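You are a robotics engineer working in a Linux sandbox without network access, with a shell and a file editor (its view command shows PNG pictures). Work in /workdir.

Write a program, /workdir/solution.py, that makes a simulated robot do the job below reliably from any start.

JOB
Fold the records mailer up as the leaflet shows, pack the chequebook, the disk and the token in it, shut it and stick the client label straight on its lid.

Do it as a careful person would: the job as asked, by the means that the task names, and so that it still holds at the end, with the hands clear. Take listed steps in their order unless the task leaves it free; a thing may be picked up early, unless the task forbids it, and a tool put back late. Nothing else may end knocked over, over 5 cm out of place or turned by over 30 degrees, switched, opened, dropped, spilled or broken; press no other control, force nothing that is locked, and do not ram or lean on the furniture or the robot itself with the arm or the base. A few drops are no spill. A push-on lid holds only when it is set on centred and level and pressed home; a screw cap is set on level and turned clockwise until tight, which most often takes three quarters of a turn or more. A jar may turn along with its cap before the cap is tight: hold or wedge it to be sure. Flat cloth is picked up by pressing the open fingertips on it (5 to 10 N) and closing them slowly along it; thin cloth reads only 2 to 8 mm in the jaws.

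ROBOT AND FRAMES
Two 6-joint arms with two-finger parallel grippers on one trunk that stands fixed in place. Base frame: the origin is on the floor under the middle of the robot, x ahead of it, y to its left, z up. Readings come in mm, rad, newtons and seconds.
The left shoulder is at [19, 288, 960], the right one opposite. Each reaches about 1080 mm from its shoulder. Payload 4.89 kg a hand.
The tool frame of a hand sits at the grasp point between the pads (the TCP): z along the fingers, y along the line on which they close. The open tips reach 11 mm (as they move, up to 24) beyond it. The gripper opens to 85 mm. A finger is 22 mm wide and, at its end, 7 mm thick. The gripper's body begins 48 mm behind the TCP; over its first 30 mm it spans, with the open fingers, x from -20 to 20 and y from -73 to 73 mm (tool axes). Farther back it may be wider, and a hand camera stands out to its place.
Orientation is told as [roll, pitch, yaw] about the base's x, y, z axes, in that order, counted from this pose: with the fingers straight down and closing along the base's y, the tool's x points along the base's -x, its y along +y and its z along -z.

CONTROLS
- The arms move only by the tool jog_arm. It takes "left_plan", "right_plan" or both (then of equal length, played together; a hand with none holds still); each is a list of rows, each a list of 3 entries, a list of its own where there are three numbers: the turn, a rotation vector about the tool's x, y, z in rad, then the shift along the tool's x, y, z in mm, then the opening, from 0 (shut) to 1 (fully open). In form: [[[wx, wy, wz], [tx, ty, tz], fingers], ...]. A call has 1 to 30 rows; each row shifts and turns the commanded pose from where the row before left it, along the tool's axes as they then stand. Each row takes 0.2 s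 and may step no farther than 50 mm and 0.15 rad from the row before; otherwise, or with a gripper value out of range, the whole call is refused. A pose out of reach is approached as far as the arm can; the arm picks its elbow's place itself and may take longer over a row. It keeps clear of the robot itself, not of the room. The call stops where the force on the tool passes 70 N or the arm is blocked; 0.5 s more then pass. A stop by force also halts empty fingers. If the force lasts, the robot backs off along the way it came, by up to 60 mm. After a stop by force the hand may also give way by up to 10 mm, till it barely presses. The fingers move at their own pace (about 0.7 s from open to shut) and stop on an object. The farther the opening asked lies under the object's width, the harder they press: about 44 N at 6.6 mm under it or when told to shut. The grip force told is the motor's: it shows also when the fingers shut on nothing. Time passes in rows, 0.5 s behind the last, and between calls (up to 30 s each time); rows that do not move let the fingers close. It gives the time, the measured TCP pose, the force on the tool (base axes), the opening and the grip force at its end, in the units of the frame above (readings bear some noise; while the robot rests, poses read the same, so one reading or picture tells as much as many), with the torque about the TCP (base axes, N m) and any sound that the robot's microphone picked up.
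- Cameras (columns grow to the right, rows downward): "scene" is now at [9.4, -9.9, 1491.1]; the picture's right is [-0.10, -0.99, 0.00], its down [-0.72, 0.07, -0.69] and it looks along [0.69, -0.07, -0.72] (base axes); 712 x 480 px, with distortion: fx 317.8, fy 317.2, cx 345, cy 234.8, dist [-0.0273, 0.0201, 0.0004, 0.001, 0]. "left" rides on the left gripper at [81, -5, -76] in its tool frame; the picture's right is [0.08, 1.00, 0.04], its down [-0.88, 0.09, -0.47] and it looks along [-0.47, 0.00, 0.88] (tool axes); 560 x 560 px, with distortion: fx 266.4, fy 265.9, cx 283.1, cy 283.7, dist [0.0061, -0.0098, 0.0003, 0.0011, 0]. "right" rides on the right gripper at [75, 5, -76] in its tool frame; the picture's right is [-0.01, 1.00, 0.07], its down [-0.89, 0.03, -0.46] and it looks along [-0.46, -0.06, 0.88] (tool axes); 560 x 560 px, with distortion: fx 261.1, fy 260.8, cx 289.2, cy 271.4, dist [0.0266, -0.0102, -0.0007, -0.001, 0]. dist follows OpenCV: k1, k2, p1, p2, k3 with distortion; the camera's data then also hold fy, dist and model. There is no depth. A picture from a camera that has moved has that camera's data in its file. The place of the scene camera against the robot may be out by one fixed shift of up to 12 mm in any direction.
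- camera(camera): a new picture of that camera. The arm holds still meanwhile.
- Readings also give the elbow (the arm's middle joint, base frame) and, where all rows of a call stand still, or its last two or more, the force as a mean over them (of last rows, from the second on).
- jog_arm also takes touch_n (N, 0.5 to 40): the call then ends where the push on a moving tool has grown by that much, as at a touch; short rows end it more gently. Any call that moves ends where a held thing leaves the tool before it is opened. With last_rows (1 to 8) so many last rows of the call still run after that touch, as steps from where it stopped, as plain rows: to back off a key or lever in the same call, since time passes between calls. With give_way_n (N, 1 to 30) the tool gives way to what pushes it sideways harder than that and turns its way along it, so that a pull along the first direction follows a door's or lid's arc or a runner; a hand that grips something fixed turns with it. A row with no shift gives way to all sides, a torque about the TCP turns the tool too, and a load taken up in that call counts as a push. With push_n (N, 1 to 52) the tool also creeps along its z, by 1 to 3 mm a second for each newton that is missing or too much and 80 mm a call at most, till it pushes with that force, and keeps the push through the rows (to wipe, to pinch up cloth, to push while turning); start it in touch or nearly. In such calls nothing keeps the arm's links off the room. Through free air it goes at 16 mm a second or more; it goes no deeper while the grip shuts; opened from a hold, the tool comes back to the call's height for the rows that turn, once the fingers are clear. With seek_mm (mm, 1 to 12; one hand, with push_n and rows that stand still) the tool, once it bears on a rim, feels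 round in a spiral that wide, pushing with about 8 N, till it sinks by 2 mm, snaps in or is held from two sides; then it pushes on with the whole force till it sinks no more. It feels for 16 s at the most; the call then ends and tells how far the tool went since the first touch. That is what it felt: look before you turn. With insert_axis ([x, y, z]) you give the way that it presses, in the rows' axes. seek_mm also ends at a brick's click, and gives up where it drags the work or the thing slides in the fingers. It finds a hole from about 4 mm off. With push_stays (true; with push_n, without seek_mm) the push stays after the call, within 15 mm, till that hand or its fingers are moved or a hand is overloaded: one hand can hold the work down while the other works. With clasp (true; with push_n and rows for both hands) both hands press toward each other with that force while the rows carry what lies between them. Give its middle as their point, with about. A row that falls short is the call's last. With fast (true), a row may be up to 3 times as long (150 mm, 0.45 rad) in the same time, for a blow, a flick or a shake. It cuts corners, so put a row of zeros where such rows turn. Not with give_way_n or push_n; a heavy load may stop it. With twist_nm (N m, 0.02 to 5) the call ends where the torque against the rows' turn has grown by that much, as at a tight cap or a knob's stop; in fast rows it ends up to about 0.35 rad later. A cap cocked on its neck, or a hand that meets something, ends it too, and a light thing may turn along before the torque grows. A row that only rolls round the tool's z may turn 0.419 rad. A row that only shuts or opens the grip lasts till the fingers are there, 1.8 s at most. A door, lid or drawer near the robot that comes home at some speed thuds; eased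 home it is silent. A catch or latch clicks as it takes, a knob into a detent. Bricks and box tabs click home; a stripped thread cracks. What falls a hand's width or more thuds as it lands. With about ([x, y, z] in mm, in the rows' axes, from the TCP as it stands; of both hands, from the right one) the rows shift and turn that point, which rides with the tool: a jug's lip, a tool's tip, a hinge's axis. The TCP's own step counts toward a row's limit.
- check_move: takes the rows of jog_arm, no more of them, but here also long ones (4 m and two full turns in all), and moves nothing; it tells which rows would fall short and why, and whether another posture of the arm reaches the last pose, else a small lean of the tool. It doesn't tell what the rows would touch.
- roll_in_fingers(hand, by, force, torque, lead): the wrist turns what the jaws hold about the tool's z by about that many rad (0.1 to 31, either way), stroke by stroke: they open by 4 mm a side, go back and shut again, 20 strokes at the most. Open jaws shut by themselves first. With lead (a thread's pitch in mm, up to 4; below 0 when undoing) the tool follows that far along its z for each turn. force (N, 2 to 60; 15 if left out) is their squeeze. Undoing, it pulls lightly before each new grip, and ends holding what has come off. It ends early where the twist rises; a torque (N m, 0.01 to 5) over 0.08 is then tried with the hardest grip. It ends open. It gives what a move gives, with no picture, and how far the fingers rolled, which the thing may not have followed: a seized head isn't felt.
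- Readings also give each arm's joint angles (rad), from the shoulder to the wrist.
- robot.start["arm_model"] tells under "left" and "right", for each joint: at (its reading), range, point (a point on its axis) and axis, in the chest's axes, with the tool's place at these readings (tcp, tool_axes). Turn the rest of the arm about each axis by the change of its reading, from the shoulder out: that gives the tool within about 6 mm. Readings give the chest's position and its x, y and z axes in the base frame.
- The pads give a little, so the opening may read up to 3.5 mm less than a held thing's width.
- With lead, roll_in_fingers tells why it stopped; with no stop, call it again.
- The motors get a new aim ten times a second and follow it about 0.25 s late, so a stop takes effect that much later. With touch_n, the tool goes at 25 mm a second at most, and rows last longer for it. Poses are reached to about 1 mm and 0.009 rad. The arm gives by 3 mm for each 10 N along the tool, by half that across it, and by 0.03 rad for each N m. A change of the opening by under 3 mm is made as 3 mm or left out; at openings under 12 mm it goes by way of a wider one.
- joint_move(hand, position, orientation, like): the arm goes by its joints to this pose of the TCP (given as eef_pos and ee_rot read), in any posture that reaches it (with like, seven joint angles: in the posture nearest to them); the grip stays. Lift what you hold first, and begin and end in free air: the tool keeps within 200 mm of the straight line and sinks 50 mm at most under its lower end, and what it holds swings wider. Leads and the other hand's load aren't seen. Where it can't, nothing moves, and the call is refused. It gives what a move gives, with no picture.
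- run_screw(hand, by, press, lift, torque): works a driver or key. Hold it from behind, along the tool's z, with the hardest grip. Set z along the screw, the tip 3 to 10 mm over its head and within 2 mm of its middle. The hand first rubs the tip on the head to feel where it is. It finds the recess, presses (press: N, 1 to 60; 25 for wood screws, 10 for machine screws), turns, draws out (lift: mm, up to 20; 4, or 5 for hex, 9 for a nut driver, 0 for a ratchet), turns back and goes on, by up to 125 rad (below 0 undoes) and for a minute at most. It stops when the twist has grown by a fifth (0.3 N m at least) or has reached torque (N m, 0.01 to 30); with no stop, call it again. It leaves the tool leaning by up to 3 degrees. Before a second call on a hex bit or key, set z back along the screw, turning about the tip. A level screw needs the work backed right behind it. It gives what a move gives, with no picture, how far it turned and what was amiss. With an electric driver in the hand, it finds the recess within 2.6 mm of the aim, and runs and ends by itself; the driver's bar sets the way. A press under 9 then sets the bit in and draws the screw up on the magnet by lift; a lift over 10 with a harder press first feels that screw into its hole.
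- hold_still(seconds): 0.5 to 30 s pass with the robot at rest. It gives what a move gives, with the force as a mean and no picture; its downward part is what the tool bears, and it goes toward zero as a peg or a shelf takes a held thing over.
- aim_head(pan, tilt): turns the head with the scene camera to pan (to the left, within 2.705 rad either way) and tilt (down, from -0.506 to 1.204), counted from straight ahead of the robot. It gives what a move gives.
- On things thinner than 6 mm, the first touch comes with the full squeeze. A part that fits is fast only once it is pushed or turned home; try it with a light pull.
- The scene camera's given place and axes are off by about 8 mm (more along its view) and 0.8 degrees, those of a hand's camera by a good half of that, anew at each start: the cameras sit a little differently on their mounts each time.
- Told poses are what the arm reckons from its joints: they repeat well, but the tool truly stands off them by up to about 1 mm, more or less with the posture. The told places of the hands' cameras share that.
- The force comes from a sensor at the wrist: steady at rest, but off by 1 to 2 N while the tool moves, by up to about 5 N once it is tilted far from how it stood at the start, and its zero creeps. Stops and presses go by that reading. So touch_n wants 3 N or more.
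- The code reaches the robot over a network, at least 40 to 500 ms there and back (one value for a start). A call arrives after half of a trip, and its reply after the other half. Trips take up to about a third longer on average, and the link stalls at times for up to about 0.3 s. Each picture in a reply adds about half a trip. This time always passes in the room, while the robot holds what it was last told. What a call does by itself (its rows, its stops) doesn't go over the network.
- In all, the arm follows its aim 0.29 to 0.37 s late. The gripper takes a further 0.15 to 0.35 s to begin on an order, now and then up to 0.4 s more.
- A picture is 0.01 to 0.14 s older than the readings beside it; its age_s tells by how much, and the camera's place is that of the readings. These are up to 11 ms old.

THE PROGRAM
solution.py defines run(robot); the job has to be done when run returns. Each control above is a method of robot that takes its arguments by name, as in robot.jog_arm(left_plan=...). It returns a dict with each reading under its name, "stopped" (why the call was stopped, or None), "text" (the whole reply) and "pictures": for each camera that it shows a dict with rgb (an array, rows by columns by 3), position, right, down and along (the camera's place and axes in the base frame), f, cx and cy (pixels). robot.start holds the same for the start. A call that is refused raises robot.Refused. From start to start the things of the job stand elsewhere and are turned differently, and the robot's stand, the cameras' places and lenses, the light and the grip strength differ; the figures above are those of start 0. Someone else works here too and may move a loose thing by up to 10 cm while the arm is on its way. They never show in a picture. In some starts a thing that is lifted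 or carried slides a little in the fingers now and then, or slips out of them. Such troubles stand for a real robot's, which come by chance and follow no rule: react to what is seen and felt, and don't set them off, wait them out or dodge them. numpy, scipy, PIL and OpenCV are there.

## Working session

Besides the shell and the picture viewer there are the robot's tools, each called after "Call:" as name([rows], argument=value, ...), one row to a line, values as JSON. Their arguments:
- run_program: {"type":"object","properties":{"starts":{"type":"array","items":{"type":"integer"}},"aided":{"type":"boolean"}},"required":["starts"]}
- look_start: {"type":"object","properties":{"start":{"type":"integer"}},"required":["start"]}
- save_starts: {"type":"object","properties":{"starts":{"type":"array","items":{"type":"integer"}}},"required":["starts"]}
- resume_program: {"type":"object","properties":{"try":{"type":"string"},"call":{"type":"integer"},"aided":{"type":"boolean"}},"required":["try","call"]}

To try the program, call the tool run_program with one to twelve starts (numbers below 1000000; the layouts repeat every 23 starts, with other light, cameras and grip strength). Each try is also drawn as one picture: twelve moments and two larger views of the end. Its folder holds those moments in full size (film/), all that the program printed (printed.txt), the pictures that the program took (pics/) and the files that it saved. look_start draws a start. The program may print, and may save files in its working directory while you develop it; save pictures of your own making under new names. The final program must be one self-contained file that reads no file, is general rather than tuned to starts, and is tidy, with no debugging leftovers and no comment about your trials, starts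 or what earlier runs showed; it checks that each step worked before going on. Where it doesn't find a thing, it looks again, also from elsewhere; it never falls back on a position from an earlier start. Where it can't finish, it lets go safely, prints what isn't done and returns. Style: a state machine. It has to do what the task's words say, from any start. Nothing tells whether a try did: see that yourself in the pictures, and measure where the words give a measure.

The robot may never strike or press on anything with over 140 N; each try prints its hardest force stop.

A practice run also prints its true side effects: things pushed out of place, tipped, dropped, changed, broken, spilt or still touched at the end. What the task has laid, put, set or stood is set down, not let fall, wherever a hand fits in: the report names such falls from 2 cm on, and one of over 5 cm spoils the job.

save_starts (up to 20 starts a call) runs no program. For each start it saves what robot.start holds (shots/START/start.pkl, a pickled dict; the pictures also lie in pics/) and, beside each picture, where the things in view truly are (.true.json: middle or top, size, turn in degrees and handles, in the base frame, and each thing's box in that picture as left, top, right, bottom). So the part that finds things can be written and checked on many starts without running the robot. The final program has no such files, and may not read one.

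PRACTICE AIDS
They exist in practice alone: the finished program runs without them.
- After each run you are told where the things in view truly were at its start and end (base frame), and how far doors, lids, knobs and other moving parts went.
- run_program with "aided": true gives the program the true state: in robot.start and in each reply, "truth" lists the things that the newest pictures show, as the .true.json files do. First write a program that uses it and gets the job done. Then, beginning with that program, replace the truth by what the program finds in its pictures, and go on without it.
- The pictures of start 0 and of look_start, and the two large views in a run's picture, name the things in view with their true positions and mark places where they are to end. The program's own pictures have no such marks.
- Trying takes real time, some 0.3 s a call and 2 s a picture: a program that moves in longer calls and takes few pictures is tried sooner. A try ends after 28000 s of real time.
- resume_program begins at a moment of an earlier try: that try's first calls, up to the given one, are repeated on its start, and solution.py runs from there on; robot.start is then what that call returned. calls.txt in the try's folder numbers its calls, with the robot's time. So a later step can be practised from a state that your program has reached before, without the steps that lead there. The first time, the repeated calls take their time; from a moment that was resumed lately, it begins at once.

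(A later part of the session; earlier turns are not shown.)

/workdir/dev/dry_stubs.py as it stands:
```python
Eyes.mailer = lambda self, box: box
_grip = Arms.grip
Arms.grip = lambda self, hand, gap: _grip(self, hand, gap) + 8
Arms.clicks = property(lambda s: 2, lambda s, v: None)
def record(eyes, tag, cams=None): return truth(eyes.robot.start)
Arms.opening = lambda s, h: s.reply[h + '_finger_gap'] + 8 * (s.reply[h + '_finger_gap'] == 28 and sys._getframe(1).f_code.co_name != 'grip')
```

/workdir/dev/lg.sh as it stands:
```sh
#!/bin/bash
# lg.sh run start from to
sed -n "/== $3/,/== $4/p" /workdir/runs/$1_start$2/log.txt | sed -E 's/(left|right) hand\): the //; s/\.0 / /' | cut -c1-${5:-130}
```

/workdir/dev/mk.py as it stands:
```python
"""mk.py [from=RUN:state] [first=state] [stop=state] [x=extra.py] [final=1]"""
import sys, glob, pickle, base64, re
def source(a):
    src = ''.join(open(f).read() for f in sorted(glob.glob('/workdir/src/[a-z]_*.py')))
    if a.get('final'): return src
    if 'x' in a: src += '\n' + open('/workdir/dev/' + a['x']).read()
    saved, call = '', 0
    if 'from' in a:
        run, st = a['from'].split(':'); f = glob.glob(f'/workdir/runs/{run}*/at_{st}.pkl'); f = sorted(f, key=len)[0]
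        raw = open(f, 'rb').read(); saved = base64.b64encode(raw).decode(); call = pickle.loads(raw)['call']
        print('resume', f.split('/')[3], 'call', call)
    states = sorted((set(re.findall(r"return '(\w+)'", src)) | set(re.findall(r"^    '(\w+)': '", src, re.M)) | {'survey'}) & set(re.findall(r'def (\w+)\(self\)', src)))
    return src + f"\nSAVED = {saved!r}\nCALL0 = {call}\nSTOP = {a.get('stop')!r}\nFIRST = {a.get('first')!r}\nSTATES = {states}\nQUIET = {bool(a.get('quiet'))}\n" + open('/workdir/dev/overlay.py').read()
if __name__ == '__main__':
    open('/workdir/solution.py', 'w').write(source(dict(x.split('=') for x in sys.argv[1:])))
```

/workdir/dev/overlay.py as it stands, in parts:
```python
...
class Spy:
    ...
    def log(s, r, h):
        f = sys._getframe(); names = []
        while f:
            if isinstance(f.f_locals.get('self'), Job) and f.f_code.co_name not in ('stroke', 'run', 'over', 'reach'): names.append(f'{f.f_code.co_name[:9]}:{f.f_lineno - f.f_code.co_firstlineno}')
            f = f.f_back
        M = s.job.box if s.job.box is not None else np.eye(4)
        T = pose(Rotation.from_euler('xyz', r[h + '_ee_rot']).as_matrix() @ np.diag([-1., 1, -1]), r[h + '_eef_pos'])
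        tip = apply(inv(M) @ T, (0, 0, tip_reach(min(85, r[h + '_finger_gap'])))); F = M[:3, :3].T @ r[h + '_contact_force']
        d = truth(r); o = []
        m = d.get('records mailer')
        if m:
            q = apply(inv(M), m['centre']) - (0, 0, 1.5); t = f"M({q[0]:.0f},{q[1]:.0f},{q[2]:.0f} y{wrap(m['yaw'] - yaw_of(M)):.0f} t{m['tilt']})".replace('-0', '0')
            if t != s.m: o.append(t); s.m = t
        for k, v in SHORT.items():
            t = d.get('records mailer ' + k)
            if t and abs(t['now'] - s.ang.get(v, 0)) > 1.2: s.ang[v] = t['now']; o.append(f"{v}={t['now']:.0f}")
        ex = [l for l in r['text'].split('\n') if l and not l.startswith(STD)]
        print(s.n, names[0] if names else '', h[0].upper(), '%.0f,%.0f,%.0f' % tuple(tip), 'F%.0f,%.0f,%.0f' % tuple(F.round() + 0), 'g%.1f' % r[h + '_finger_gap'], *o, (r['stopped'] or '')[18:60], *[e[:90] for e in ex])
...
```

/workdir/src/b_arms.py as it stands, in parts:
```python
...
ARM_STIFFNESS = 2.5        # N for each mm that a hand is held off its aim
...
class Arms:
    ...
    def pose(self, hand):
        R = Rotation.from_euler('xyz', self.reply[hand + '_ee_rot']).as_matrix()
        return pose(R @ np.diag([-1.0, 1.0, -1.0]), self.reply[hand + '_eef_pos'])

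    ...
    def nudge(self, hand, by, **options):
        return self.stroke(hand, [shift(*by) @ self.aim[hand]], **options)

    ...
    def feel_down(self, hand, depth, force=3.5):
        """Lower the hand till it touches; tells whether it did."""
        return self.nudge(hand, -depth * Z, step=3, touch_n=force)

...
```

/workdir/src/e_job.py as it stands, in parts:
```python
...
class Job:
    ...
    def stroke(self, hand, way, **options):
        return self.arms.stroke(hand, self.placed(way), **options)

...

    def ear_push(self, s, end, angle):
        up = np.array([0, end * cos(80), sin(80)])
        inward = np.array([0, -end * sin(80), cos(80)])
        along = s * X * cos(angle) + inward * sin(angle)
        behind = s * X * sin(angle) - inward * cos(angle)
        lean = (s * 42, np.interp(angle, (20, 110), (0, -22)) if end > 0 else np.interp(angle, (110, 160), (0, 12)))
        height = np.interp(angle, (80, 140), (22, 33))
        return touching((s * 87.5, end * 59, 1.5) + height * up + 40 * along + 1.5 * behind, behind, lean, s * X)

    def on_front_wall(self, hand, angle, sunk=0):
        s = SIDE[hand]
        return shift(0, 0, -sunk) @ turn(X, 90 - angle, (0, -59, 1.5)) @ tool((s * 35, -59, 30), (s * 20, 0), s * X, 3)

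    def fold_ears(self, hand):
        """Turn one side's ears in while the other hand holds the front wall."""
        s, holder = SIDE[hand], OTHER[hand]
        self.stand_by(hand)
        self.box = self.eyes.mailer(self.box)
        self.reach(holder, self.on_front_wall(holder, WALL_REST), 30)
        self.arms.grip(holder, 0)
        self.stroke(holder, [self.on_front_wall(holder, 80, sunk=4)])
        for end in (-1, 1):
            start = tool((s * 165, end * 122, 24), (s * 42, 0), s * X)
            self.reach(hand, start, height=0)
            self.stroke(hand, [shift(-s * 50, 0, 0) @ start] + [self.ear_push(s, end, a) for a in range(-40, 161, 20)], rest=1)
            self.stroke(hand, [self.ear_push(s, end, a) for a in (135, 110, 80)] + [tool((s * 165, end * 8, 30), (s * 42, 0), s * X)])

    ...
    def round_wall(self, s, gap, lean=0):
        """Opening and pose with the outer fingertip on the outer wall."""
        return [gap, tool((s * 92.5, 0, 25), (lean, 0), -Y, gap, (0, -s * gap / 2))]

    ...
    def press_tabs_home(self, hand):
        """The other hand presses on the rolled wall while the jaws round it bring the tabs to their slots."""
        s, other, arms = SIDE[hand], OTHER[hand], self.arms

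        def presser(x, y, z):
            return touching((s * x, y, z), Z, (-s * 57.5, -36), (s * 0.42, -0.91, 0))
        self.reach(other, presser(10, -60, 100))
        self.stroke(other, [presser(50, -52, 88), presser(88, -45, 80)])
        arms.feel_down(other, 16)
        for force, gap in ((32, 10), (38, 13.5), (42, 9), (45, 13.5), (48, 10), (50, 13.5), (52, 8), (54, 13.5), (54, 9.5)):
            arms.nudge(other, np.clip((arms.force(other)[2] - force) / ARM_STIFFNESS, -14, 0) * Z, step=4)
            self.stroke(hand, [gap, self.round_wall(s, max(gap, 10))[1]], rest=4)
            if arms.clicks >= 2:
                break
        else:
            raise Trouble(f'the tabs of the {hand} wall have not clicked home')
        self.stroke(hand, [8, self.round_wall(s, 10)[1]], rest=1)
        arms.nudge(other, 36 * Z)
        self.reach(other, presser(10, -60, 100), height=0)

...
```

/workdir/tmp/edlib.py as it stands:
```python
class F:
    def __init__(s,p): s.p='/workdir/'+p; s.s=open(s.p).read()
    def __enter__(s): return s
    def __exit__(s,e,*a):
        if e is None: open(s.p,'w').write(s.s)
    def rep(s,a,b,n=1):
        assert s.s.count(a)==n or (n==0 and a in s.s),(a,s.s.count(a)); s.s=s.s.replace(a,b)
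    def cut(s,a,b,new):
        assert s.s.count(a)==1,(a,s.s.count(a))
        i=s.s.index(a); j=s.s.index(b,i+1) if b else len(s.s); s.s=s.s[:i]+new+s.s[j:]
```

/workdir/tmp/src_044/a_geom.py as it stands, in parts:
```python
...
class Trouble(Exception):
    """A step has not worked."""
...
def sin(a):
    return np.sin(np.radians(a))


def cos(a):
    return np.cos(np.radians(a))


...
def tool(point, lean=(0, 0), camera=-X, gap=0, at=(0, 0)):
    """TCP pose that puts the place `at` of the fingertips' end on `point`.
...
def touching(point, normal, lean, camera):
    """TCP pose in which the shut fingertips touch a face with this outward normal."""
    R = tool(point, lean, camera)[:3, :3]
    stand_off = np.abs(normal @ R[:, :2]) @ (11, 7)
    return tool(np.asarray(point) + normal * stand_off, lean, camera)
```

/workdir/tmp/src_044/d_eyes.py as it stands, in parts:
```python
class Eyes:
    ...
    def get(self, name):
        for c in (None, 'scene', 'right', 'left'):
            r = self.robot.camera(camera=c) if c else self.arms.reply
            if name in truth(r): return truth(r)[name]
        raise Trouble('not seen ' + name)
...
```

Call:
run_program(starts=[1,2,3,10,22], aided=true)

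```text
start 1: the program ran to its end; ended at 327 s after 210 calls; force stops 0; side effects: records right front ear is still touched; records right back ear is still touched; records front is still touched; picture: runs/048_start1/film.png
truly, at the start (base frame, mm): records mailer middle [809.0, -531.0, 746.0], turned -46.0 degrees; chequebook middle [828.0, -116.0, 752.0], turned -53.0 degrees; records mailer inside top [811.0, -528.0, 747.0], turned -46.0 degrees; disk middle [632.0, -71.0, 751.0], turned -55.0 degrees; token middle [723.0, -212.0, 752.0], turned 56.0 degrees; client label middle [1049.0, -563.0, 815.0], turned -48.0 degrees; records mailer left front ear middle [663.0, -513.0, 746.0], turned to -0.0 degrees (shut 90.0, open 0.0); records mailer left inner wall middle [669.0, -386.0, 746.0], turned to -0.0 degrees (shut 90.0, open 0.0); records mailer left wall top middle [695.0, -413.0, 746.0], turned to -0.0 degrees (shut 90.0, open 0.0); records mailer left outer wall middle [721.0, -440.0, 746.0], turned to -0.0 degrees (shut 90.0, open 0.0)
truly, at the end (base frame, mm): records mailer middle [672.0, -248.0, 746.0], turned -91.0 degrees; chequebook middle [458.0, -31.0, 748.0], turned -3.0 degrees; disk middle [382.0, -134.0, 748.0], turned -3.0 degrees; token middle [420.0, -220.0, 748.0], turned -3.0 degrees; client label middle [1049.0, -563.0, 815.0], turned -48.0 degrees; records mailer right front ear middle [632.0, -336.0, 783.0], turned to 87.4 degrees (shut 90.0, open 0.0); records mailer right back ear middle [712.0, -339.0, 785.0], turned to 84.8 degrees (shut 90.0, open 0.0); records mailer right outer wall middle [670.0, -374.0, 746.0], turned to 0.0 degrees (shut 90.0, open 0.0); records mailer front wall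 middle [607.0, -247.0, 779.0], turned to 80.2 degrees (shut 90.0, open 0.0); records mailer right wall top middle [669.0, -412.0, 747.0], turned to 16.3 degrees (shut 90.0, open 0.0); records mailer back wall middle [740.0, -250.0, 779.0], turned to 74.9 degrees (shut 90.0, open 0.0); records mailer right inner wall middle [668.0, -447.0, 757.0], turned to 0.4 degrees (shut 90.0, open 0.0); records mailer right lid wing middle [776.0, -355.0, 862.0], turned to 0.6 degrees (shut 90.0, open 0.0); records mailer lid middle [778.0, -250.0, 862.0], turned to -15.3 degrees (shut 90.0, open 0.0); records mailer left front ear middle [634.0, -157.0, 783.0], turned to 82.2 degrees (shut 90.0, open 0.0); records mailer left back ear middle [716.0, -155.0, 784.0], turned to 75.1 degrees (shut 90.0, open 0.0)
truly, parts that move: records mailer left front ear turns from 90 (shut) to 0 (open) degrees: -0 at the start, -78 to 160.4 on the way, 82.2 at the end; records mailer left inner wall turns from 90 (shut) to 0 (open) degrees: -0 at the start, -0 to -0 on the way, 0 at the end; records mailer left wall top turns from 90 (shut) to 0 (open) degrees: -0 at the start, -0 to 0.2 on the way, 0.2 at the end; records mailer left outer wall turns from 90 (shut) to 0 (open) degrees: -0 at the start, -0 to 7.6 on the way, 0.6 at the end; records mailer left back ear turns from 90 (shut) to 0 (open) degrees: 0 at the start, -68.8 to 146 on the way, 75.1 at the end; records mailer front wall turns from 90 (shut) to 0 (open) degrees: 0 at the start, 0 to 161.6 on the way, 80.2 at the end; records mailer back wall turns from 90 (shut) to 0 (open) degrees: -0 at the start, -0.6 to 159.6 on the way, 74.9 at the end; records mailer left lid wing turns from 90 (shut) to 0 (open) degrees: 0 at the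 start, 0 to 0.2 on the way, 0.1 at the end
== lock_right_wall call 187 t=291
TROUBLE the tabs of the right wall have not clicked home

start 2: the program ran to its end; ended at 379 s after 209 calls; force stops 0; side effects: records right side is still touched; records right roll is still touched; records right inner is still touched; records front is still touched; picture: runs/048_start2/film.png
truly, at the start (base frame, mm): records mailer middle [800.0, -291.0, 740.0], turned -44.0 degrees; chequebook middle [730.0, -24.0, 746.0], turned 120.0 degrees; records mailer inside top [802.0, -288.0, 741.0], turned -44.0 degrees; disk middle [613.0, -78.0, 746.0], turned -136.0 degrees; token middle [705.0, 85.0, 746.0], turned 134.0 degrees; client label middle [1079.0, -345.0, 809.0], turned -40.0 degrees; records mailer left front ear middle [654.0, -277.0, 740.0], turned to -0.0 degrees (shut 90.0, open 0.0); records mailer front wall middle [734.0, -357.0, 740.0], turned to 0.0 degrees (shut 90.0, open 0.0); records mailer left inner wall middle [656.0, -151.0, 740.0], turned to -0.0 degrees (shut 90.0, open 0.0); records mailer left wall top middle [683.0, -177.0, 740.0], turned to -0.0 degrees (shut 90.0, open 0.0); records mailer left outer wall middle [710.0, -203.0, 740.0], turned to 0.0 degrees (shut 90.0, open 0.0); records mailer right front ear middle [817.0, -436.0, 740.0], turned to -0.0 degrees (shut 90.0, open 0.0); records mailer left lid wing middle [854.0, -84.0, 740.0], turned to 0.0 degrees (shut 90.0, open 0.0); records mailer left back ear middle [782.0, -145.0, 740.0], turned to 0.0 degrees (shut 90.0, open 0.0)
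truly, at the end (base frame, mm): records mailer middle [655.0, -85.0, 740.0], turned -84.0 degrees; chequebook middle [419.0, 100.0, 742.0], turned 5.0 degrees; records mailer inside top [659.0, -85.0, 741.0], turned -84.0 degrees; disk middle [359.0, -12.0, 742.0], turned -175.0 degrees; token middle [408.0, -93.0, 742.0], turned -175.0 degrees; client label middle [1079.0, -345.0, 809.0], turned -40.0 degrees; records mailer right inner wall middle [664.0, -168.0, 777.0], turned to 108.8 degrees (shut 90.0, open 0.0); records mailer right outer wall middle [665.0, -176.0, 775.0], turned to 89.8 degrees (shut 90.0, open 0.0); records mailer right wall top middle [664.0, -172.0, 810.0], turned to 69.7 degrees (shut 90.0, open 0.0); records mailer right front ear middle [629.0, -176.0, 775.0], turned to 89.5 degrees (shut 90.0, open 0.0); records mailer front wall middle [594.0, -92.0, 774.0], turned to 84.8 degrees (shut 90.0, open 0.0); records mailer back wall middle [718.0, -79.0, 774.0], turned to 82.9 degrees (shut 90.0, open 0.0); records mailer lid middle [744.0, -76.0, 862.0], turned to -14.9 degrees (shut 90.0, open 0.0); records mailer left front ear middle [610.0, 2.0, 775.0], turned to 81.9 degrees (shut 90.0, open 0.0); records mailer left back ear middle [683.0, 12.0, 776.0], turned to 76.2 degrees (shut 90.0, open 0.0); blue desk pad middle [862.0, -223.0, 736.0], turned -40.0 degrees
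truly, parts that move: records mailer left front ear turns from 90 (shut) to 0 (open) degrees: -0 at the start, -76.7 to 158.4 on the way, 81.9 at the end; records mailer front wall turns from 90 (shut) to 0 (open) degrees: 0 at the start, 0 to 161.5 on the way, 84.8 at the end; records mailer left inner wall turns from 90 (shut) to 0 (open) degrees: -0 at the start, -0 to -0 on the way, 0 at the end; records mailer left wall top turns from 90 (shut) to 0 (open) degrees: -0 at the start, -0 to 0.2 on the way, 0.2 at the end; records mailer left outer wall turns from 90 (shut) to 0 (open) degrees: 0 at the start, 0 to 7.5 on the way, 0.6 at the end; records mailer right front ear turns from 90 (shut) to 0 (open) degrees: -0 at the start, -76.7 to 157.8 on the way, 89.5 at the end; records mailer left lid wing turns from 90 (shut) to 0 (open) degrees: 0 at the start, 0 to 0.7 on the way, 0.7 at the end; records mailer left back ear turns from 90 (shut) to 0 (open) degrees: 0 at the start, -48.8 to 146.3 on the way, 76.2 at the end
== lock_right_wall call 186 t=338
TROUBLE the tabs of the right wall have not clicked home

start 3: the program ran to its end; ended at 604 s after 409 calls; force stops 0; side effects: none; picture: runs/048_start3/film.png
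truly, at the start (base frame, mm): records mailer middle [806.0, -287.0, 750.0], turned -48.0 degrees; chequebook middle [573.0, -12.0, 756.0], turned -35.0 degrees; records mailer inside top [809.0, -285.0, 751.0], turned -48.0 degrees; disk middle [827.0, 7.0, 757.0], turned -19.0 degrees; token middle [719.0, 108.0, 756.0], turned -41.0 degrees; client label middle [1079.0, -349.0, 819.0], turned -42.0 degrees; records mailer left front ear middle [661.0, -264.0, 750.0], turned to -0.0 degrees (shut 90.0, open 0.0); records mailer front wall middle [736.0, -349.0, 750.0], turned to 0.0 degrees (shut 90.0, open 0.0); records mailer left inner wall middle [672.0, -137.0, 750.0], turned to -0.0 degrees (shut 90.0, open 0.0); records mailer right front ear middle [812.0, -434.0, 750.0], turned to -0.0 degrees (shut 90.0, open 0.0); records mailer left wall top middle [697.0, -165.0, 750.0], turned to -0.0 degrees (shut 90.0, open 0.0); records mailer left outer wall middle [722.0, -194.0, 750.0], turned to 0.0 degrees (shut 90.0, open 0.0); records mailer left back ear middle [799.0, -141.0, 750.0], turned to 0.0 degrees (shut 90.0, open 0.0); records mailer left lid wing middle [874.0, -85.0, 750.0], turned to 0.0 degrees (shut 90.0, open 0.0); records mailer right outer wall middle [889.0, -381.0, 750.0], turned to 0.0 degrees (shut 90.0, open 0.0)
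truly, at the end (base frame, mm): client label middle [684.0, -94.0, 818.0], turned -76.0 degrees; records mailer left wall top middle [661.0, 10.0, 819.0], turned to 93.6 degrees (shut 90.0, open 0.0); records mailer right wall top middle [700.0, -161.0, 819.0], turned to 82.7 degrees (shut 90.0, open 0.0); records mailer left lid wing middle [664.0, 3.0, 791.0], turned to 89.1 degrees (shut 90.0, open 0.0); records mailer right front ear middle [668.0, -168.0, 783.0], turned to 89.5 degrees (shut 90.0, open 0.0); records mailer left outer wall middle [660.0, 13.0, 785.0], turned to 89.6 degrees (shut 90.0, open 0.0); records mailer left inner wall middle [662.0, 6.0, 785.0], turned to 85.8 degrees (shut 90.0, open 0.0); records mailer right lid wing middle [700.0, -153.0, 791.0], turned to 89.2 degrees (shut 90.0, open 0.0); records mailer right outer wall middle [701.0, -164.0, 785.0], turned to 89.6 degrees (shut 90.0, open 0.0); records mailer right inner wall middle [699.0, -157.0, 786.0], turned to 96.7 degrees (shut 90.0, open 0.0); records mailer lid middle [681.0, -75.0, 817.0], turned to 91.5 degrees (shut 90.0, open 0.0); records mailer front wall middle [623.0, -89.0, 784.0], turned to 89.6 degrees (shut 90.0, open 0.0); records mailer tuck flap middle [626.0, -88.0, 783.0], turned to 88.1 degrees (shut 90.0, open 0.0); records mailer back wall middle [737.0, -62.0, 785.0], turned to 90.8 degrees (shut 90.0, open 0.0); blue desk pad middle [866.0, -221.0, 746.0], turned -42.0 degrees
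truly, parts that move: records mailer left front ear turns from 90 (shut) to 0 (open) degrees: -0 at the start, -78.4 to 158.5 on the way, 89.5 at the end; records mailer front wall turns from 90 (shut) to 0 (open) degrees: 0 at the start, 0 to 161.5 on the way, 89.6 at the end; records mailer left inner wall turns from 90 (shut) to 0 (open) degrees: -0 at the start, -0 to 107.5 on the way, 85.8 at the end; records mailer right front ear turns from 90 (shut) to 0 (open) degrees: -0 at the start, -78.4 to 163.4 on the way, 89.5 at the end; records mailer left wall top turns from 90 (shut) to 0 (open) degrees: -0 at the start, -0 to 94.6 on the way, 93.6 at the end; records mailer left outer wall turns from 90 (shut) to 0 (open) degrees: 0 at the start, 0 to 90.3 on the way, 89.6 at the end; records mailer left back ear turns from 90 (shut) to 0 (open) degrees: 0 at the start, -75.7 to 146.9 on the way, 89.5 at the end; records mailer left lid wing turns from 90 (shut) to 0 (open) degrees: 0 at the start, 0 to 161.2 on the way, 89.1 at the end
== press_label call 389 t=576

start 10: the program ran to its end; ended at 340 s after 214 calls; force stops 0; side effects: records right front ear is still touched; records right back ear is still touched; records front is still touched; picture: runs/048_start10/film.png
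truly, at the start (base frame, mm): records mailer middle [807.0, -385.0, 736.0], turned -31.0 degrees; chequebook middle [756.0, -114.0, 742.0], turned -125.0 degrees; records mailer inside top [809.0, -381.0, 737.0], turned -31.0 degrees; disk middle [540.0, -222.0, 742.0], turned -28.0 degrees; token middle [696.0, -9.0, 742.0], turned -120.0 degrees; client label middle [1083.0, -437.0, 805.0], turned -41.0 degrees; records mailer left lid wing middle [813.0, -172.0, 736.0], turned to 0.0 degrees (shut 90.0, open 0.0); records mailer left front ear middle [662.0, -405.0, 736.0], turned to -0.0 degrees (shut 90.0, open 0.0); records mailer front wall middle [758.0, -464.0, 736.0], turned to 0.0 degrees (shut 90.0, open 0.0); records mailer left back ear middle [757.0, -247.0, 736.0], turned to 0.0 degrees (shut 90.0, open 0.0); records mailer left inner wall middle [635.0, -281.0, 736.0], turned to -0.0 degrees (shut 90.0, open 0.0)
truly, at the end (base frame, mm): records mailer middle [666.0, -169.0, 736.0], turned -86.0 degrees; chequebook middle [431.0, 19.0, 738.0], turned -176.0 degrees; records mailer inside top [670.0, -168.0, 737.0], turned -86.0 degrees; disk middle [367.0, -93.0, 738.0], turned 4.0 degrees; token middle [417.0, -174.0, 738.0], turned -176.0 degrees; records mailer right front ear middle [635.0, -261.0, 772.0], turned to 85.4 degrees (shut 90.0, open 0.0); records mailer right back ear middle [713.0, -255.0, 774.0], turned to 84.5 degrees (shut 90.0, open 0.0); records mailer right outer wall middle [675.0, -294.0, 736.0], turned to 0.0 degrees (shut 90.0, open 0.0); records mailer right wall top middle [678.0, -332.0, 737.0], turned to 15.8 degrees (shut 90.0, open 0.0); records mailer front wall middle [602.0, -174.0, 770.0], turned to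 81.8 degrees (shut 90.0, open 0.0); records mailer back wall middle [732.0, -164.0, 770.0], turned to 77.9 degrees (shut 90.0, open 0.0); records mailer right inner wall middle [681.0, -367.0, 747.0], turned to -0.7 degrees (shut 90.0, open 0.0); records mailer right lid wing middle [774.0, -266.0, 854.0], turned to 0.4 degrees (shut 90.0, open 0.0); records mailer lid middle [766.0, -161.0, 854.0], turned to -16.2 degrees (shut 90.0, open 0.0); records mailer left front ear middle [621.0, -81.0, 772.0], turned to 82.4 degrees (shut 90.0, open 0.0); records mailer left back ear middle [699.0, -73.0, 774.0], turned to 76.9 degrees (shut 90.0, open 0.0)
truly, parts that move: records mailer left lid wing turns from 90 (shut) to 0 (open) degrees: 0 at the start, 0 to 0.2 on the way, 0.2 at the end; records mailer left front ear turns from 90 (shut) to 0 (open) degrees: -0 at the start, -38.7 to 160.2 on the way, 82.4 at the end; records mailer front wall turns from 90 (shut) to 0 (open) degrees: 0 at the start, 0 to 161.4 on the way, 81.8 at the end; records mailer left back ear turns from 90 (shut) to 0 (open) degrees: 0 at the start, -75.8 to 148.2 on the way, 76.9 at the end; records mailer left inner wall turns from 90 (shut) to 0 (open) degrees: -0 at the start, -0 to -0 on the way, -0 at the end; records mailer left outer wall turns from 90 (shut) to 0 (open) degrees: 0 at the start, 0 to 7.5 on the way, 0.1 at the end; records mailer left wall top turns from 90 (shut) to 0 (open) degrees: -0 at the start, -0 to -0 on the way, 0 at the end; records mailer back wall turns from 90 (shut) to 0 (open) degrees: -0 at the start, -0.6 to 160.7 on the way, 77.9 at the end
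== lock_right_wall call 191 t=302
TROUBLE the tabs of the right wall have not clicked home

start 22: the program ran to its end; ended at 331 s after 233 calls; force stops 0; side effects: records right front ear is still touched; records front is still touched; picture: runs/048_start22/film.png
truly, at the start (base frame, mm): records mailer middle [826.0, -272.0, 735.0], turned -1.0 degrees; chequebook middle [483.0, -172.0, 741.0], turned 61.0 degrees; records mailer inside top [826.0, -268.0, 736.0], turned -1.0 degrees; disk middle [523.0, -37.0, 742.0], turned 0.0 degrees; token middle [627.0, -10.0, 741.0], turned 77.0 degrees; client label middle [1079.0, -157.0, 804.0], turned -4.0 degrees; records mailer left inner wall middle [625.0, -270.0, 735.0], turned to -0.0 degrees (shut 90.0, open 0.0); records mailer left front ear middle [711.0, -363.0, 735.0], turned to -0.0 degrees (shut 90.0, open 0.0); records mailer left wall top middle [663.0, -271.0, 735.0], turned to -0.0 degrees (shut 90.0, open 0.0); records mailer left lid wing middle [723.0, -86.0, 735.0], turned to 0.0 degrees (shut 90.0, open 0.0); records mailer left outer wall middle [701.0, -271.0, 735.0], turned to 0.0 degrees (shut 90.0, open 0.0); mailer leaflet middle [848.0, 191.0, 862.0], turned -8.0 degrees; records mailer tuck flap middle [829.0, 1.0, 735.0], turned to -0.0 degrees (shut 90.0, open 0.0); records mailer left back ear middle [713.0, -179.0, 735.0], turned to 0.0 degrees (shut 90.0, open 0.0); records mailer front wall middle [825.0, -365.0, 735.0], turned to 0.0 degrees (shut 90.0, open 0.0); records mailer lid middle [828.0, -87.0, 735.0], turned to -0.0 degrees (shut 90.0, open 0.0)
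truly, at the end (base frame, mm): records mailer middle [595.0, -199.0, 735.0], turned -67.0 degrees; chequebook middle [284.0, -184.0, 737.0], turned 41.0 degrees; records mailer inside top [599.0, -198.0, 736.0], turned -67.0 degrees; disk middle [388.0, -348.0, 738.0], turned 41.0 degrees; token middle [282.0, -69.0, 737.0], turned 41.0 degrees; client label middle [1079.0, -157.0, 804.0], turned -4.0 degrees; records mailer right front ear middle [594.0, -297.0, 773.0], turned to 84.9 degrees (shut 90.0, open 0.0); records mailer right back ear middle [668.0, -268.0, 772.0], turned to 79.6 degrees (shut 90.0, open 0.0); records mailer right outer wall middle [645.0, -314.0, 735.0], turned to 0.0 degrees (shut 90.0, open 0.0); records mailer right wall top middle [660.0, -349.0, 736.0], turned to 15.2 degrees (shut 90.0, open 0.0); records mailer front wall middle [535.0, -225.0, 768.0], turned to 78.3 degrees (shut 90.0, open 0.0); records mailer right inner wall middle [675.0, -382.0, 745.0], turned to -0.8 degrees (shut 90.0, open 0.0); records mailer back wall middle [655.0, -173.0, 769.0], turned to 79.4 degrees (shut 90.0, open 0.0); records mailer right lid wing middle [721.0, -259.0, 857.0], turned to 0.1 degrees (shut 90.0, open 0.0); records mailer lid middle [679.0, -163.0, 857.0], turned to -9.3 degrees (shut 90.0, open 0.0); records mailer left front ear middle [522.0, -131.0, 773.0], turned to 80.8 degrees (shut 90.0, open 0.0)
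truly, parts that move: records mailer left inner wall turns from 90 (shut) to 0 (open) degrees: -0 at the start, -0 to -0 on the way, -0 at the end; records mailer left front ear turns from 90 (shut) to 0 (open) degrees: -0 at the start, -78 to 159.1 on the way, 80.8 at the end; records mailer left wall top turns from 90 (shut) to 0 (open) degrees: -0 at the start, -0 to -0 on the way, 0 at the end; records mailer left lid wing turns from 90 (shut) to 0 (open) degrees: 0 at the start, 0 to 0.8 on the way, 0.7 at the end; records mailer left outer wall turns from 90 (shut) to 0 (open) degrees: 0 at the start, 0 to 8.5 on the way, 0.5 at the end; records mailer tuck flap turns from 90 (shut) to 0 (open) degrees: -0 at the start, -0.6 to 0.1 on the way, -0.6 at the end; records mailer left back ear turns from 90 (shut) to 0 (open) degrees: 0 at the start, -78.2 to 147.8 on the way, 76.1 at the end; records mailer front wall turns from 90 (shut) to 0 (open) degrees: 0 at the start, 0 to 161.4 on the way, 78.3 at the end
== lock_right_wall call 210 t=297
TROUBLE the tabs of the right wall have not clicked home
```

```bash
cd /workdir; dev/lg.sh 048 2 roll_right roll_left 110| cut -d' ' -f2-; dev/lg.sh 048 3 roll_right fold_wings 110| cut -d' ' -f2- | grep "=" ;  dev/lg.sh 048 3 fetch_label zzz 110| cut -d' ' -f2-
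```

```text
roll_right_wall call 172 t=304
roll_over:4 L -94,30,26 F-1,1,0 g3.1 M(0,-1,12 y1 t8) LO=8 
roll_over:6 R 254,-1,5 F0,-1,4 g0 M(0,0,12 y1 t8) 
roll_over:6 R 254,0,6 F1,0,-3 g0 
roll_over:7 R 222,0,17 F1,0,-3 g0 
roll_over:8 L -91,30,26 F-3,-2,7 g3.1 M(1,1,1 y1 t0) LO=1 RO=11 RT=5 RI=5 
roll_over:13 R 112,-0,104 F1,0,-2 g80 M(1,0,1 y0 t0) RFe=90 RBe=90 RO=90 RT=11 RI=7 
roll_over:14 R 64,0,50 F0,0,0 g80 M(0,-1,0 y0 t0) RT=76 RI=13 
roll_over:21 R 82,1,28 F-7,1,4 g22 RT=94 RI=69 
roll_over:21 R 83,1,28 F-6,0,4 g21.7 M(1,-1,0 y0 t0) RT=93 RI=71 
free_tabs:8 R 84,-0,28 F7,-3,6 g16.1 M(0,-1,0 y0 t0) RT=76 RI=95 
free_tabs:9 R 85,0,25 F-2,0,0 g15.5 RT=74 RI=99 
lock_right_wall call 186 t=338
lock_righ:1 L -91,31,26 F-1,1,0 g3.1 
lock_righ:2 L -91,31,27 F-2,0,0 g24.8 M(1,-1,0 y0 t0) LBe=76 
press_tab:6 L 10,-61,106 F-2,1,0 g0 M(0,-1,0 y0 t0) B=89 RI=101 
press_tab:7 L 88,-46,86 F-2,1,0 g0 
press_tab:8 L 88,-45,78 F-2,1,2 g0 RT=72 force on the tool changed 
press_tab:10 L 88,-46,76 F-1,1,24 g0 
press_tab:11 R 86,0,25 F-2,2,-1 g13.3 B=83 RT=71 RI=104 
press_tab:10 L 88,-46,76 F-2,-2,36 g0 
press_tab:11 R 87,0,25 F-1,-1,0 g13.3 
press_tab:10 L 88,-46,76 F0,0,42 g0 
press_tab:11 R 87,0,25 F-2,0,0 g10.8 RT=70 RI=108 
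press_tab:10 L 88,-46,76 F0,0,44 g0 
press_tab:11 R 86,-1,25 F1,0,-1 g13.3 
press_tab:10 L 88,-46,76 F-1,-3,49 g0 
press_tab:11 R 87,-0,25 F-1,-2,-1 g10.8 
press_tab:10 L 88,-45,76 F-2,-2,48 g0 
press_tab:11 R 86,1,24 F1,0,0 g13.6 
press_tab:10 L 88,-45,76 F-1,0,52 g0 
press_tab:11 R 87,0,25 F-3,0,-1 g10.8 
press_tab:10 L 88,-45,76 F2,0,55 g0 
press_tab:11 R 86,-0,25 F0,0,-1 g13.6 
press_tab:10 L 88,-45,76 F0,0,53 g0 
press_tab:11 R 87,-0,25 F0,-1,0 g10.8 
the tabs of the right wall have not clicked home
B=83 Lid=-14 F=85 Tk=-1 LBe=76 RBe=90 LFe=82 RFe=90 LO=1 RO=90 RT=70 RI=108
roll_right_wall call 175 t=256
roll_over:4 L -95,30,26 F0,-1,2 g2.8 M(0,-1,12 y1 t8) LO=8 
roll_over:8 L -90,31,27 F-1,-1,6 g3.1 M(3,0,1 y1 t0) LO=1 RO=11 RT=6 RI=5 
roll_over:13 R 112,-1,104 F-1,-2,-2 g79.7 M(0,0,0 y0 t0) RFe=90 RBe=90 RO=90 RT=8 RI=7 
roll_over:14 R 64,0,50 F-3,-2,0 g80 M(-1,-1,0 y-1 t0) RT=77 RI=13 
roll_over:21 R 85,1,27 F-4,1,6 g14.3 M(-1,0,0 y0 t0) RT=72 RI=101 
lock_right_wall call 187 t=282
lock_righ:2 L -92,33,28 F1,-1,1 g24.8 LBe=76 
press_tab:6 L 10,-60,107 F-2,-1,5 g0 RI=102 
press_tab:11 R 87,0,27 F0,1,3 g9.9 RT=69 RI=110 
press_tab:10 L 88,-46,77 F0,-2,34 g0 RT=81 RI=99  heard: click, click
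press_tab:16 R 88,-1,24 F1,2,0 g9.6 RT=83 RI=98 
roll_left_wall call 199 t=302
roll_over:8 R 87,1,24 F3,1,5 g9.6 M(-1,1,1 y0 t1) LT=6 LI=5 
roll_over:13 L -112,-0,105 F-3,0,3 g80.9 M(-1,-1,1 y0 t1) LBe=90 LO=90 LT=9 LI=8 
roll_over:14 L -64,-0,50 F-3,0,5 g80.9 M(0,-1,0 y0 t0) LFe=90 LT=76 LI=12 
roll_over:21 L -86,0,27 F-2,-1,7 g12.7 M(1,0,0 y0 t0) LT=70 LI=105 
lock_left_wall call 210 t=325
press_tab:6 R -11,-60,104 F-3,-2,-2 g0 F=88 B=88 
press_tab:10 R -88,-45,77 F-3,-4,38 g0 M(1,0,0 y0 t0) LI=106 
press_tab:10 R -88,-45,76 F-3,-4,51 g0 LI=108 
press_tab:11 L -88,-0,25 F-1,-2,0 g9.6 LT=84 LI=97  heard: click, click
press_tab:17 R -88,-45,90 F-3,-2,-3 g0 M(0,1,0 y0 t0) F=89 
lock_left:3 L -87,-1,26 F0,1,0 g24.8 LI=95 
fold_wings call 233 t=364
fetch_label call 366 t=539
fetch_lab:8 R 350,345,69 F-2,-1,-2 g30.1 
fetch_lab:8 R 346,347,70 F-2,-1,-2 g30.1 
fetch_lab:10 R 319,376,70 F-2,-2,-2 g30.1 
fetch_lab:11 R 317,377,76 F-4,2,7 g0.3 
fetch_lab:12 R 318,376,130 F-2,-1,-3 g0.3 
stick_label call 377 t=553
stick_lab:5 R 20,-14,135 F1,1,0 g0.3 
stick_lab:5 R 19,-15,132 F2,1,0 g0.3 
stick_lab:7 R 19,-25,78 F1,1,1 g0.3 Lid=90 
stick_lab:8 L 19,21,87 F-2,0,3 g0 Tk=89 
stick_lab:9 L 19,21,79 F-2,0,6 g0 
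stick_lab:10 R 19,-22,84 F2,1,0 g13.9 
stick_lab:11 R 19,-56,84 F1,1,0 g13.9 
stand_by:2 L 19,22,98 F-2,0,2 g0 
stand_by:2 L -174,-63,293 F0,-1,3 g85.2 
press_label call 389 t=576
press_lab:2 R 19,30,80 F0,0,0 g30.1 
press_lab:3 R 19,30,72 F1,0,2 g30.1 force on the tool changed
press_lab:4 R 19,30,72 F1,-1,7 g30.1 
press_lab:2 R 19,10,77 F0,0,0 g30.1 
press_lab:2 R 19,9,80 F0,0,0 g30.1 
press_lab:3 R 19,10,71 F0,0,1 g30.1 force on the tool changed
press_lab:4 R 19,10,71 F0,-1,6 g30.1 
press_lab:2 R 19,-10,77 F0,0,0 g30.1 
press_lab:2 R 19,-10,80 F1,0,0 g30.1 
press_lab:3 R 18,-9,70 F0,0,1 g30.1 force on the tool changed
press_lab:4 R 18,-9,70 F1,-2,7 g30.1 
press_lab:2 R 20,-31,77 F0,0,0 g30.1 
press_lab:2 R 19,-29,80 F0,0,0 g30.1 
press_lab:3 R 19,-29,71 F0,1,1 g30.1 force on the tool changed
press_lab:4 R 19,-29,71 F0,-1,7 g30.1 
stand_by:2 R 168,-70,289 F-2,-2,-2 g85.2 
stand_by:2 R 167,-70,293 F-2,-1,-2 g85.2 
B=91 Lid=90 F=89 Tk=89 LBe=90 RBe=90 LFe=90 RFe=90 LO=90 RO=90 RT=83 RI=98 LT=95 LI=86 LW=88 RW=88
```

```bash
cd /workdir; cat > tmp/ed.py <<'E'
from edlib import F
with F('src/e_job.py') as f:
    f.cut("        arms.feel_down(other, 16)\n","        self.stroke(hand, [8, self.round_wall(s, 10)[1]], rest=1)","""        unloaded = arms.force(other)[2]
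        arms.feel_down(other, 16)
        resting = arms.pose(other)
        for force, squeeze in ((36, 0), (44, 8), (50, 0), (52, 6), (55, 0), (55, 9)):
            self.stroke(hand, [squeeze, self.round_wall(s, 10)[1]], rest=3)
            for _ in range(2):
                arms.nudge(other, np.clip((arms.force(other)[2] - unloaded - force) / ARM_STIFFNESS, -16, 0) * Z, step=4)
            self.stroke(hand, [13, self.round_wall(s, 11)[1]], rest=3)
            if arms.clicks >= 2:
                break
            arms.stroke(other, [resting], step=6)
        else:
            raise Trouble(f'the tabs of the {hand} wall have not clicked home')
""")
    f.cut("    def ear_push(","    def on_front_wall",'''    def ear_push(self, s, end, angle):
        wall = np.interp(angle, (110, 170), (80, 70)) if end > 0 else 80
        up = np.array([0, end * cos(wall), sin(wall)])
        inward = np.array([0, -end * sin(wall), cos(wall)])
        along = s * X * cos(angle) + inward * sin(angle)
        behind = s * X * sin(angle) - inward * cos(angle)
        lean = (s * 42, np.interp(angle, (20, 130), (0, -26)) if end > 0 else np.interp(angle, (110, 170), (0, 18)))
        height = np.interp(angle, (60, 140), (22, 15 if end > 0 else 33))
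        return touching((s * 87.5, end * 59, 1.5) + height * up + 40 * along + 1.5 * behind, behind, lean, s * X)

''')
    f.rep("""        for end in (-1, 1):
            start = tool((s * 165""","""        for end in (1, -1):
            start = tool((s * 165""")
    f.rep("for a in range(-40, 161, 20)], rest=1)","for a in np.linspace(-40, 174, 13)], rest=1)")
    f.rep("for a in (135, 110, 80)]","for a in (150, 125, 100, 75)]")
with F('dev/overlay.py') as f:
    f.rep("""            if t and abs(t['now'] - s.ang.get(v, 0)) > 1.2: s.ang[v] = t['now']; o.append(f"{v}={t['now']:.0f}")""",
          """            fine = v in ('RT', 'RI', 'LT', 'LI')
            if t and abs(t['now'] - s.ang.get(v, 0)) > (0.4 if fine else 1.2): s.ang[v] = t['now']; o.append(f"{v}={t['now']:.{int(fine)}f}")""")
E
python3 tmp/ed.py; python3 dev/mk.py from=048_start2:lock_right_wall stop=roll_left_wall
```

```text
resume 048_start2 call 186
```

Call:
resume_program(try="048_start2", call=186, aided=true)

```text
start 2: the program ran to its end; ended at 360 s after 12 calls; force stops 0; side effects: records right side is still touched; records right inner is still touched; picture: runs/049_start2/film.png
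truly, at the start (base frame, mm): records mailer middle [800.0, -291.0, 740.0], turned -44.0 degrees; chequebook middle [730.0, -24.0, 746.0], turned 120.0 degrees; records mailer inside top [802.0, -288.0, 741.0], turned -44.0 degrees; disk middle [613.0, -78.0, 746.0], turned -136.0 degrees; token middle [705.0, 85.0, 746.0], turned 134.0 degrees; client label middle [1079.0, -345.0, 809.0], turned -40.0 degrees; records mailer left front ear middle [654.0, -277.0, 740.0], turned to -0.0 degrees (shut 90.0, open 0.0); records mailer front wall middle [734.0, -357.0, 740.0], turned to 0.0 degrees (shut 90.0, open 0.0); records mailer left inner wall middle [656.0, -151.0, 740.0], turned to -0.0 degrees (shut 90.0, open 0.0); records mailer left wall top middle [683.0, -177.0, 740.0], turned to -0.0 degrees (shut 90.0, open 0.0); records mailer left outer wall middle [710.0, -203.0, 740.0], turned to 0.0 degrees (shut 90.0, open 0.0); records mailer right front ear middle [817.0, -436.0, 740.0], turned to -0.0 degrees (shut 90.0, open 0.0); records mailer left lid wing middle [854.0, -84.0, 740.0], turned to 0.0 degrees (shut 90.0, open 0.0); records mailer left back ear middle [782.0, -145.0, 740.0], turned to 0.0 degrees (shut 90.0, open 0.0)
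truly, at the end (base frame, mm): records mailer middle [655.0, -84.0, 740.0], turned -84.0 degrees; chequebook middle [419.0, 100.0, 742.0], turned 5.0 degrees; records mailer inside top [659.0, -84.0, 742.0], turned -84.0 degrees; disk middle [359.0, -12.0, 742.0], turned -175.0 degrees; token middle [408.0, -93.0, 742.0], turned -175.0 degrees; client label middle [1079.0, -345.0, 809.0], turned -40.0 degrees; records mailer right inner wall middle [664.0, -168.0, 776.0], turned to 96.5 degrees (shut 90.0, open 0.0); records mailer right outer wall middle [665.0, -175.0, 775.0], turned to 89.7 degrees (shut 90.0, open 0.0); records mailer right wall top middle [665.0, -171.0, 809.0], turned to 83.8 degrees (shut 90.0, open 0.0); records mailer right back ear middle [699.0, -168.0, 774.0], turned to 89.5 degrees (shut 90.0, open 0.0); records mailer right front ear middle [631.0, -175.0, 774.0], turned to 89.5 degrees (shut 90.0, open 0.0); records mailer front wall middle [595.0, -91.0, 774.0], turned to 87.6 degrees (shut 90.0, open 0.0); records mailer back wall middle [716.0, -78.0, 775.0], turned to 87.4 degrees (shut 90.0, open 0.0); records mailer right lid wing middle [746.0, -180.0, 864.0], turned to 0.1 degrees (shut 90.0, open 0.0); records mailer left front ear middle [612.0, 3.0, 774.0], turned to 81.8 degrees (shut 90.0, open 0.0); records mailer lid middle [734.0, -76.0, 864.0], turned to -15.0 degrees (shut 90.0, open 0.0)
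truly, parts that move: records mailer left front ear turns from 90 (shut) to 0 (open) degrees: -0 at the start, -76.7 to 158.4 on the way, 81.8 at the end; records mailer front wall turns from 90 (shut) to 0 (open) degrees: 0 at the start, 0 to 161.5 on the way, 87.6 at the end; records mailer left inner wall turns from 90 (shut) to 0 (open) degrees: -0 at the start, -0 to -0 on the way, 0 at the end; records mailer left wall top turns from 90 (shut) to 0 (open) degrees: -0 at the start, -0 to 0.2 on the way, 0.2 at the end; records mailer left outer wall turns from 90 (shut) to 0 (open) degrees: 0 at the start, 0 to 7.5 on the way, 0.6 at the end; records mailer right front ear turns from 90 (shut) to 0 (open) degrees: -0 at the start, -76.7 to 157.8 on the way, 89.5 at the end; records mailer left lid wing turns from 90 (shut) to 0 (open) degrees: 0 at the start, 0 to 0.7 on the way, 0.7 at the end; records mailer left back ear turns from 90 (shut) to 0 (open) degrees: 0 at the start, -48.8 to 146.3 on the way, 76.3 at the end
== roll_left_wall call 198 t=360
```

```bash
cd /workdir; dev/lg.sh 049 2 lock_right roll_left 110| cut -d' ' -f2-; X=x_rec.py python3 dev/dry.py | grep -v "^near press_tabs\|^low right.*label"; python3 dev/mk.py x=x_rec.py
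```

```text
lock_right_wall call 186 t=338
lock_righ:1 L -91,31,26 F-1,0,0 g3.1 M(0,-1,0 y0 t0) LFe=82 RFe=90 LBe=82 RBe=90 RO=89 RT=73.4 RI=99.4 
lock_righ:2 L -91,31,27 F-2,0,0 g24.8 M(1,-1,0 y0 t0) LBe=76 RT=72.8 RI=100.3 
press_tab:6 L 9,-60,107 F-2,1,0 g0 M(0,-1,0 y0 t0) F=85 B=90 Lid=-15 RI=100.9 
press_tab:7 L 87,-45,86 F-3,0,0 g0 
press_tab:9 L 87,-45,78 F-1,2,2 g0 RT=72.3 force on the tool changed 
press_tab:12 R 88,-0,25 F-1,-1,0 g9.3 B=85 RT=68.4 RI=111.7 
press_tab:14 L 87,-46,76 F-1,0,27 g0 
press_tab:14 L 87,-46,76 F-1,1,34 g0 RI=111.3 
press_tab:15 R 87,-0,26 F0,0,0 g12.7 RT=82.7 RI=96.6  heard: click, click
press_tab:21 R 88,-1,25 F3,-2,-1 g9.6 RT=83.8 
press_tab:22 L 87,-46,96 F-1,1,0 g0 M(-1,-1,0 y0 t0) F=87 B=87 
press_tab:23 L 10,-59,107 F-1,1,0 g0 
roll_left_wall call 198 t=360

stretch left raise_back_wall:12 3 starts; worst 0.22@6 0.25@3 0.3@0
low left press_tabs_home:14<lock_right_wall:3 6 starts; worst 98@7 98@22 99@13
limit2 right clear_space:7 1 starts; worst 0.19@7
limit2 right set_down:1<sd:2 1 starts; worst 0.18@7
stretch right pack:6 1 starts; worst 0.27@14
```

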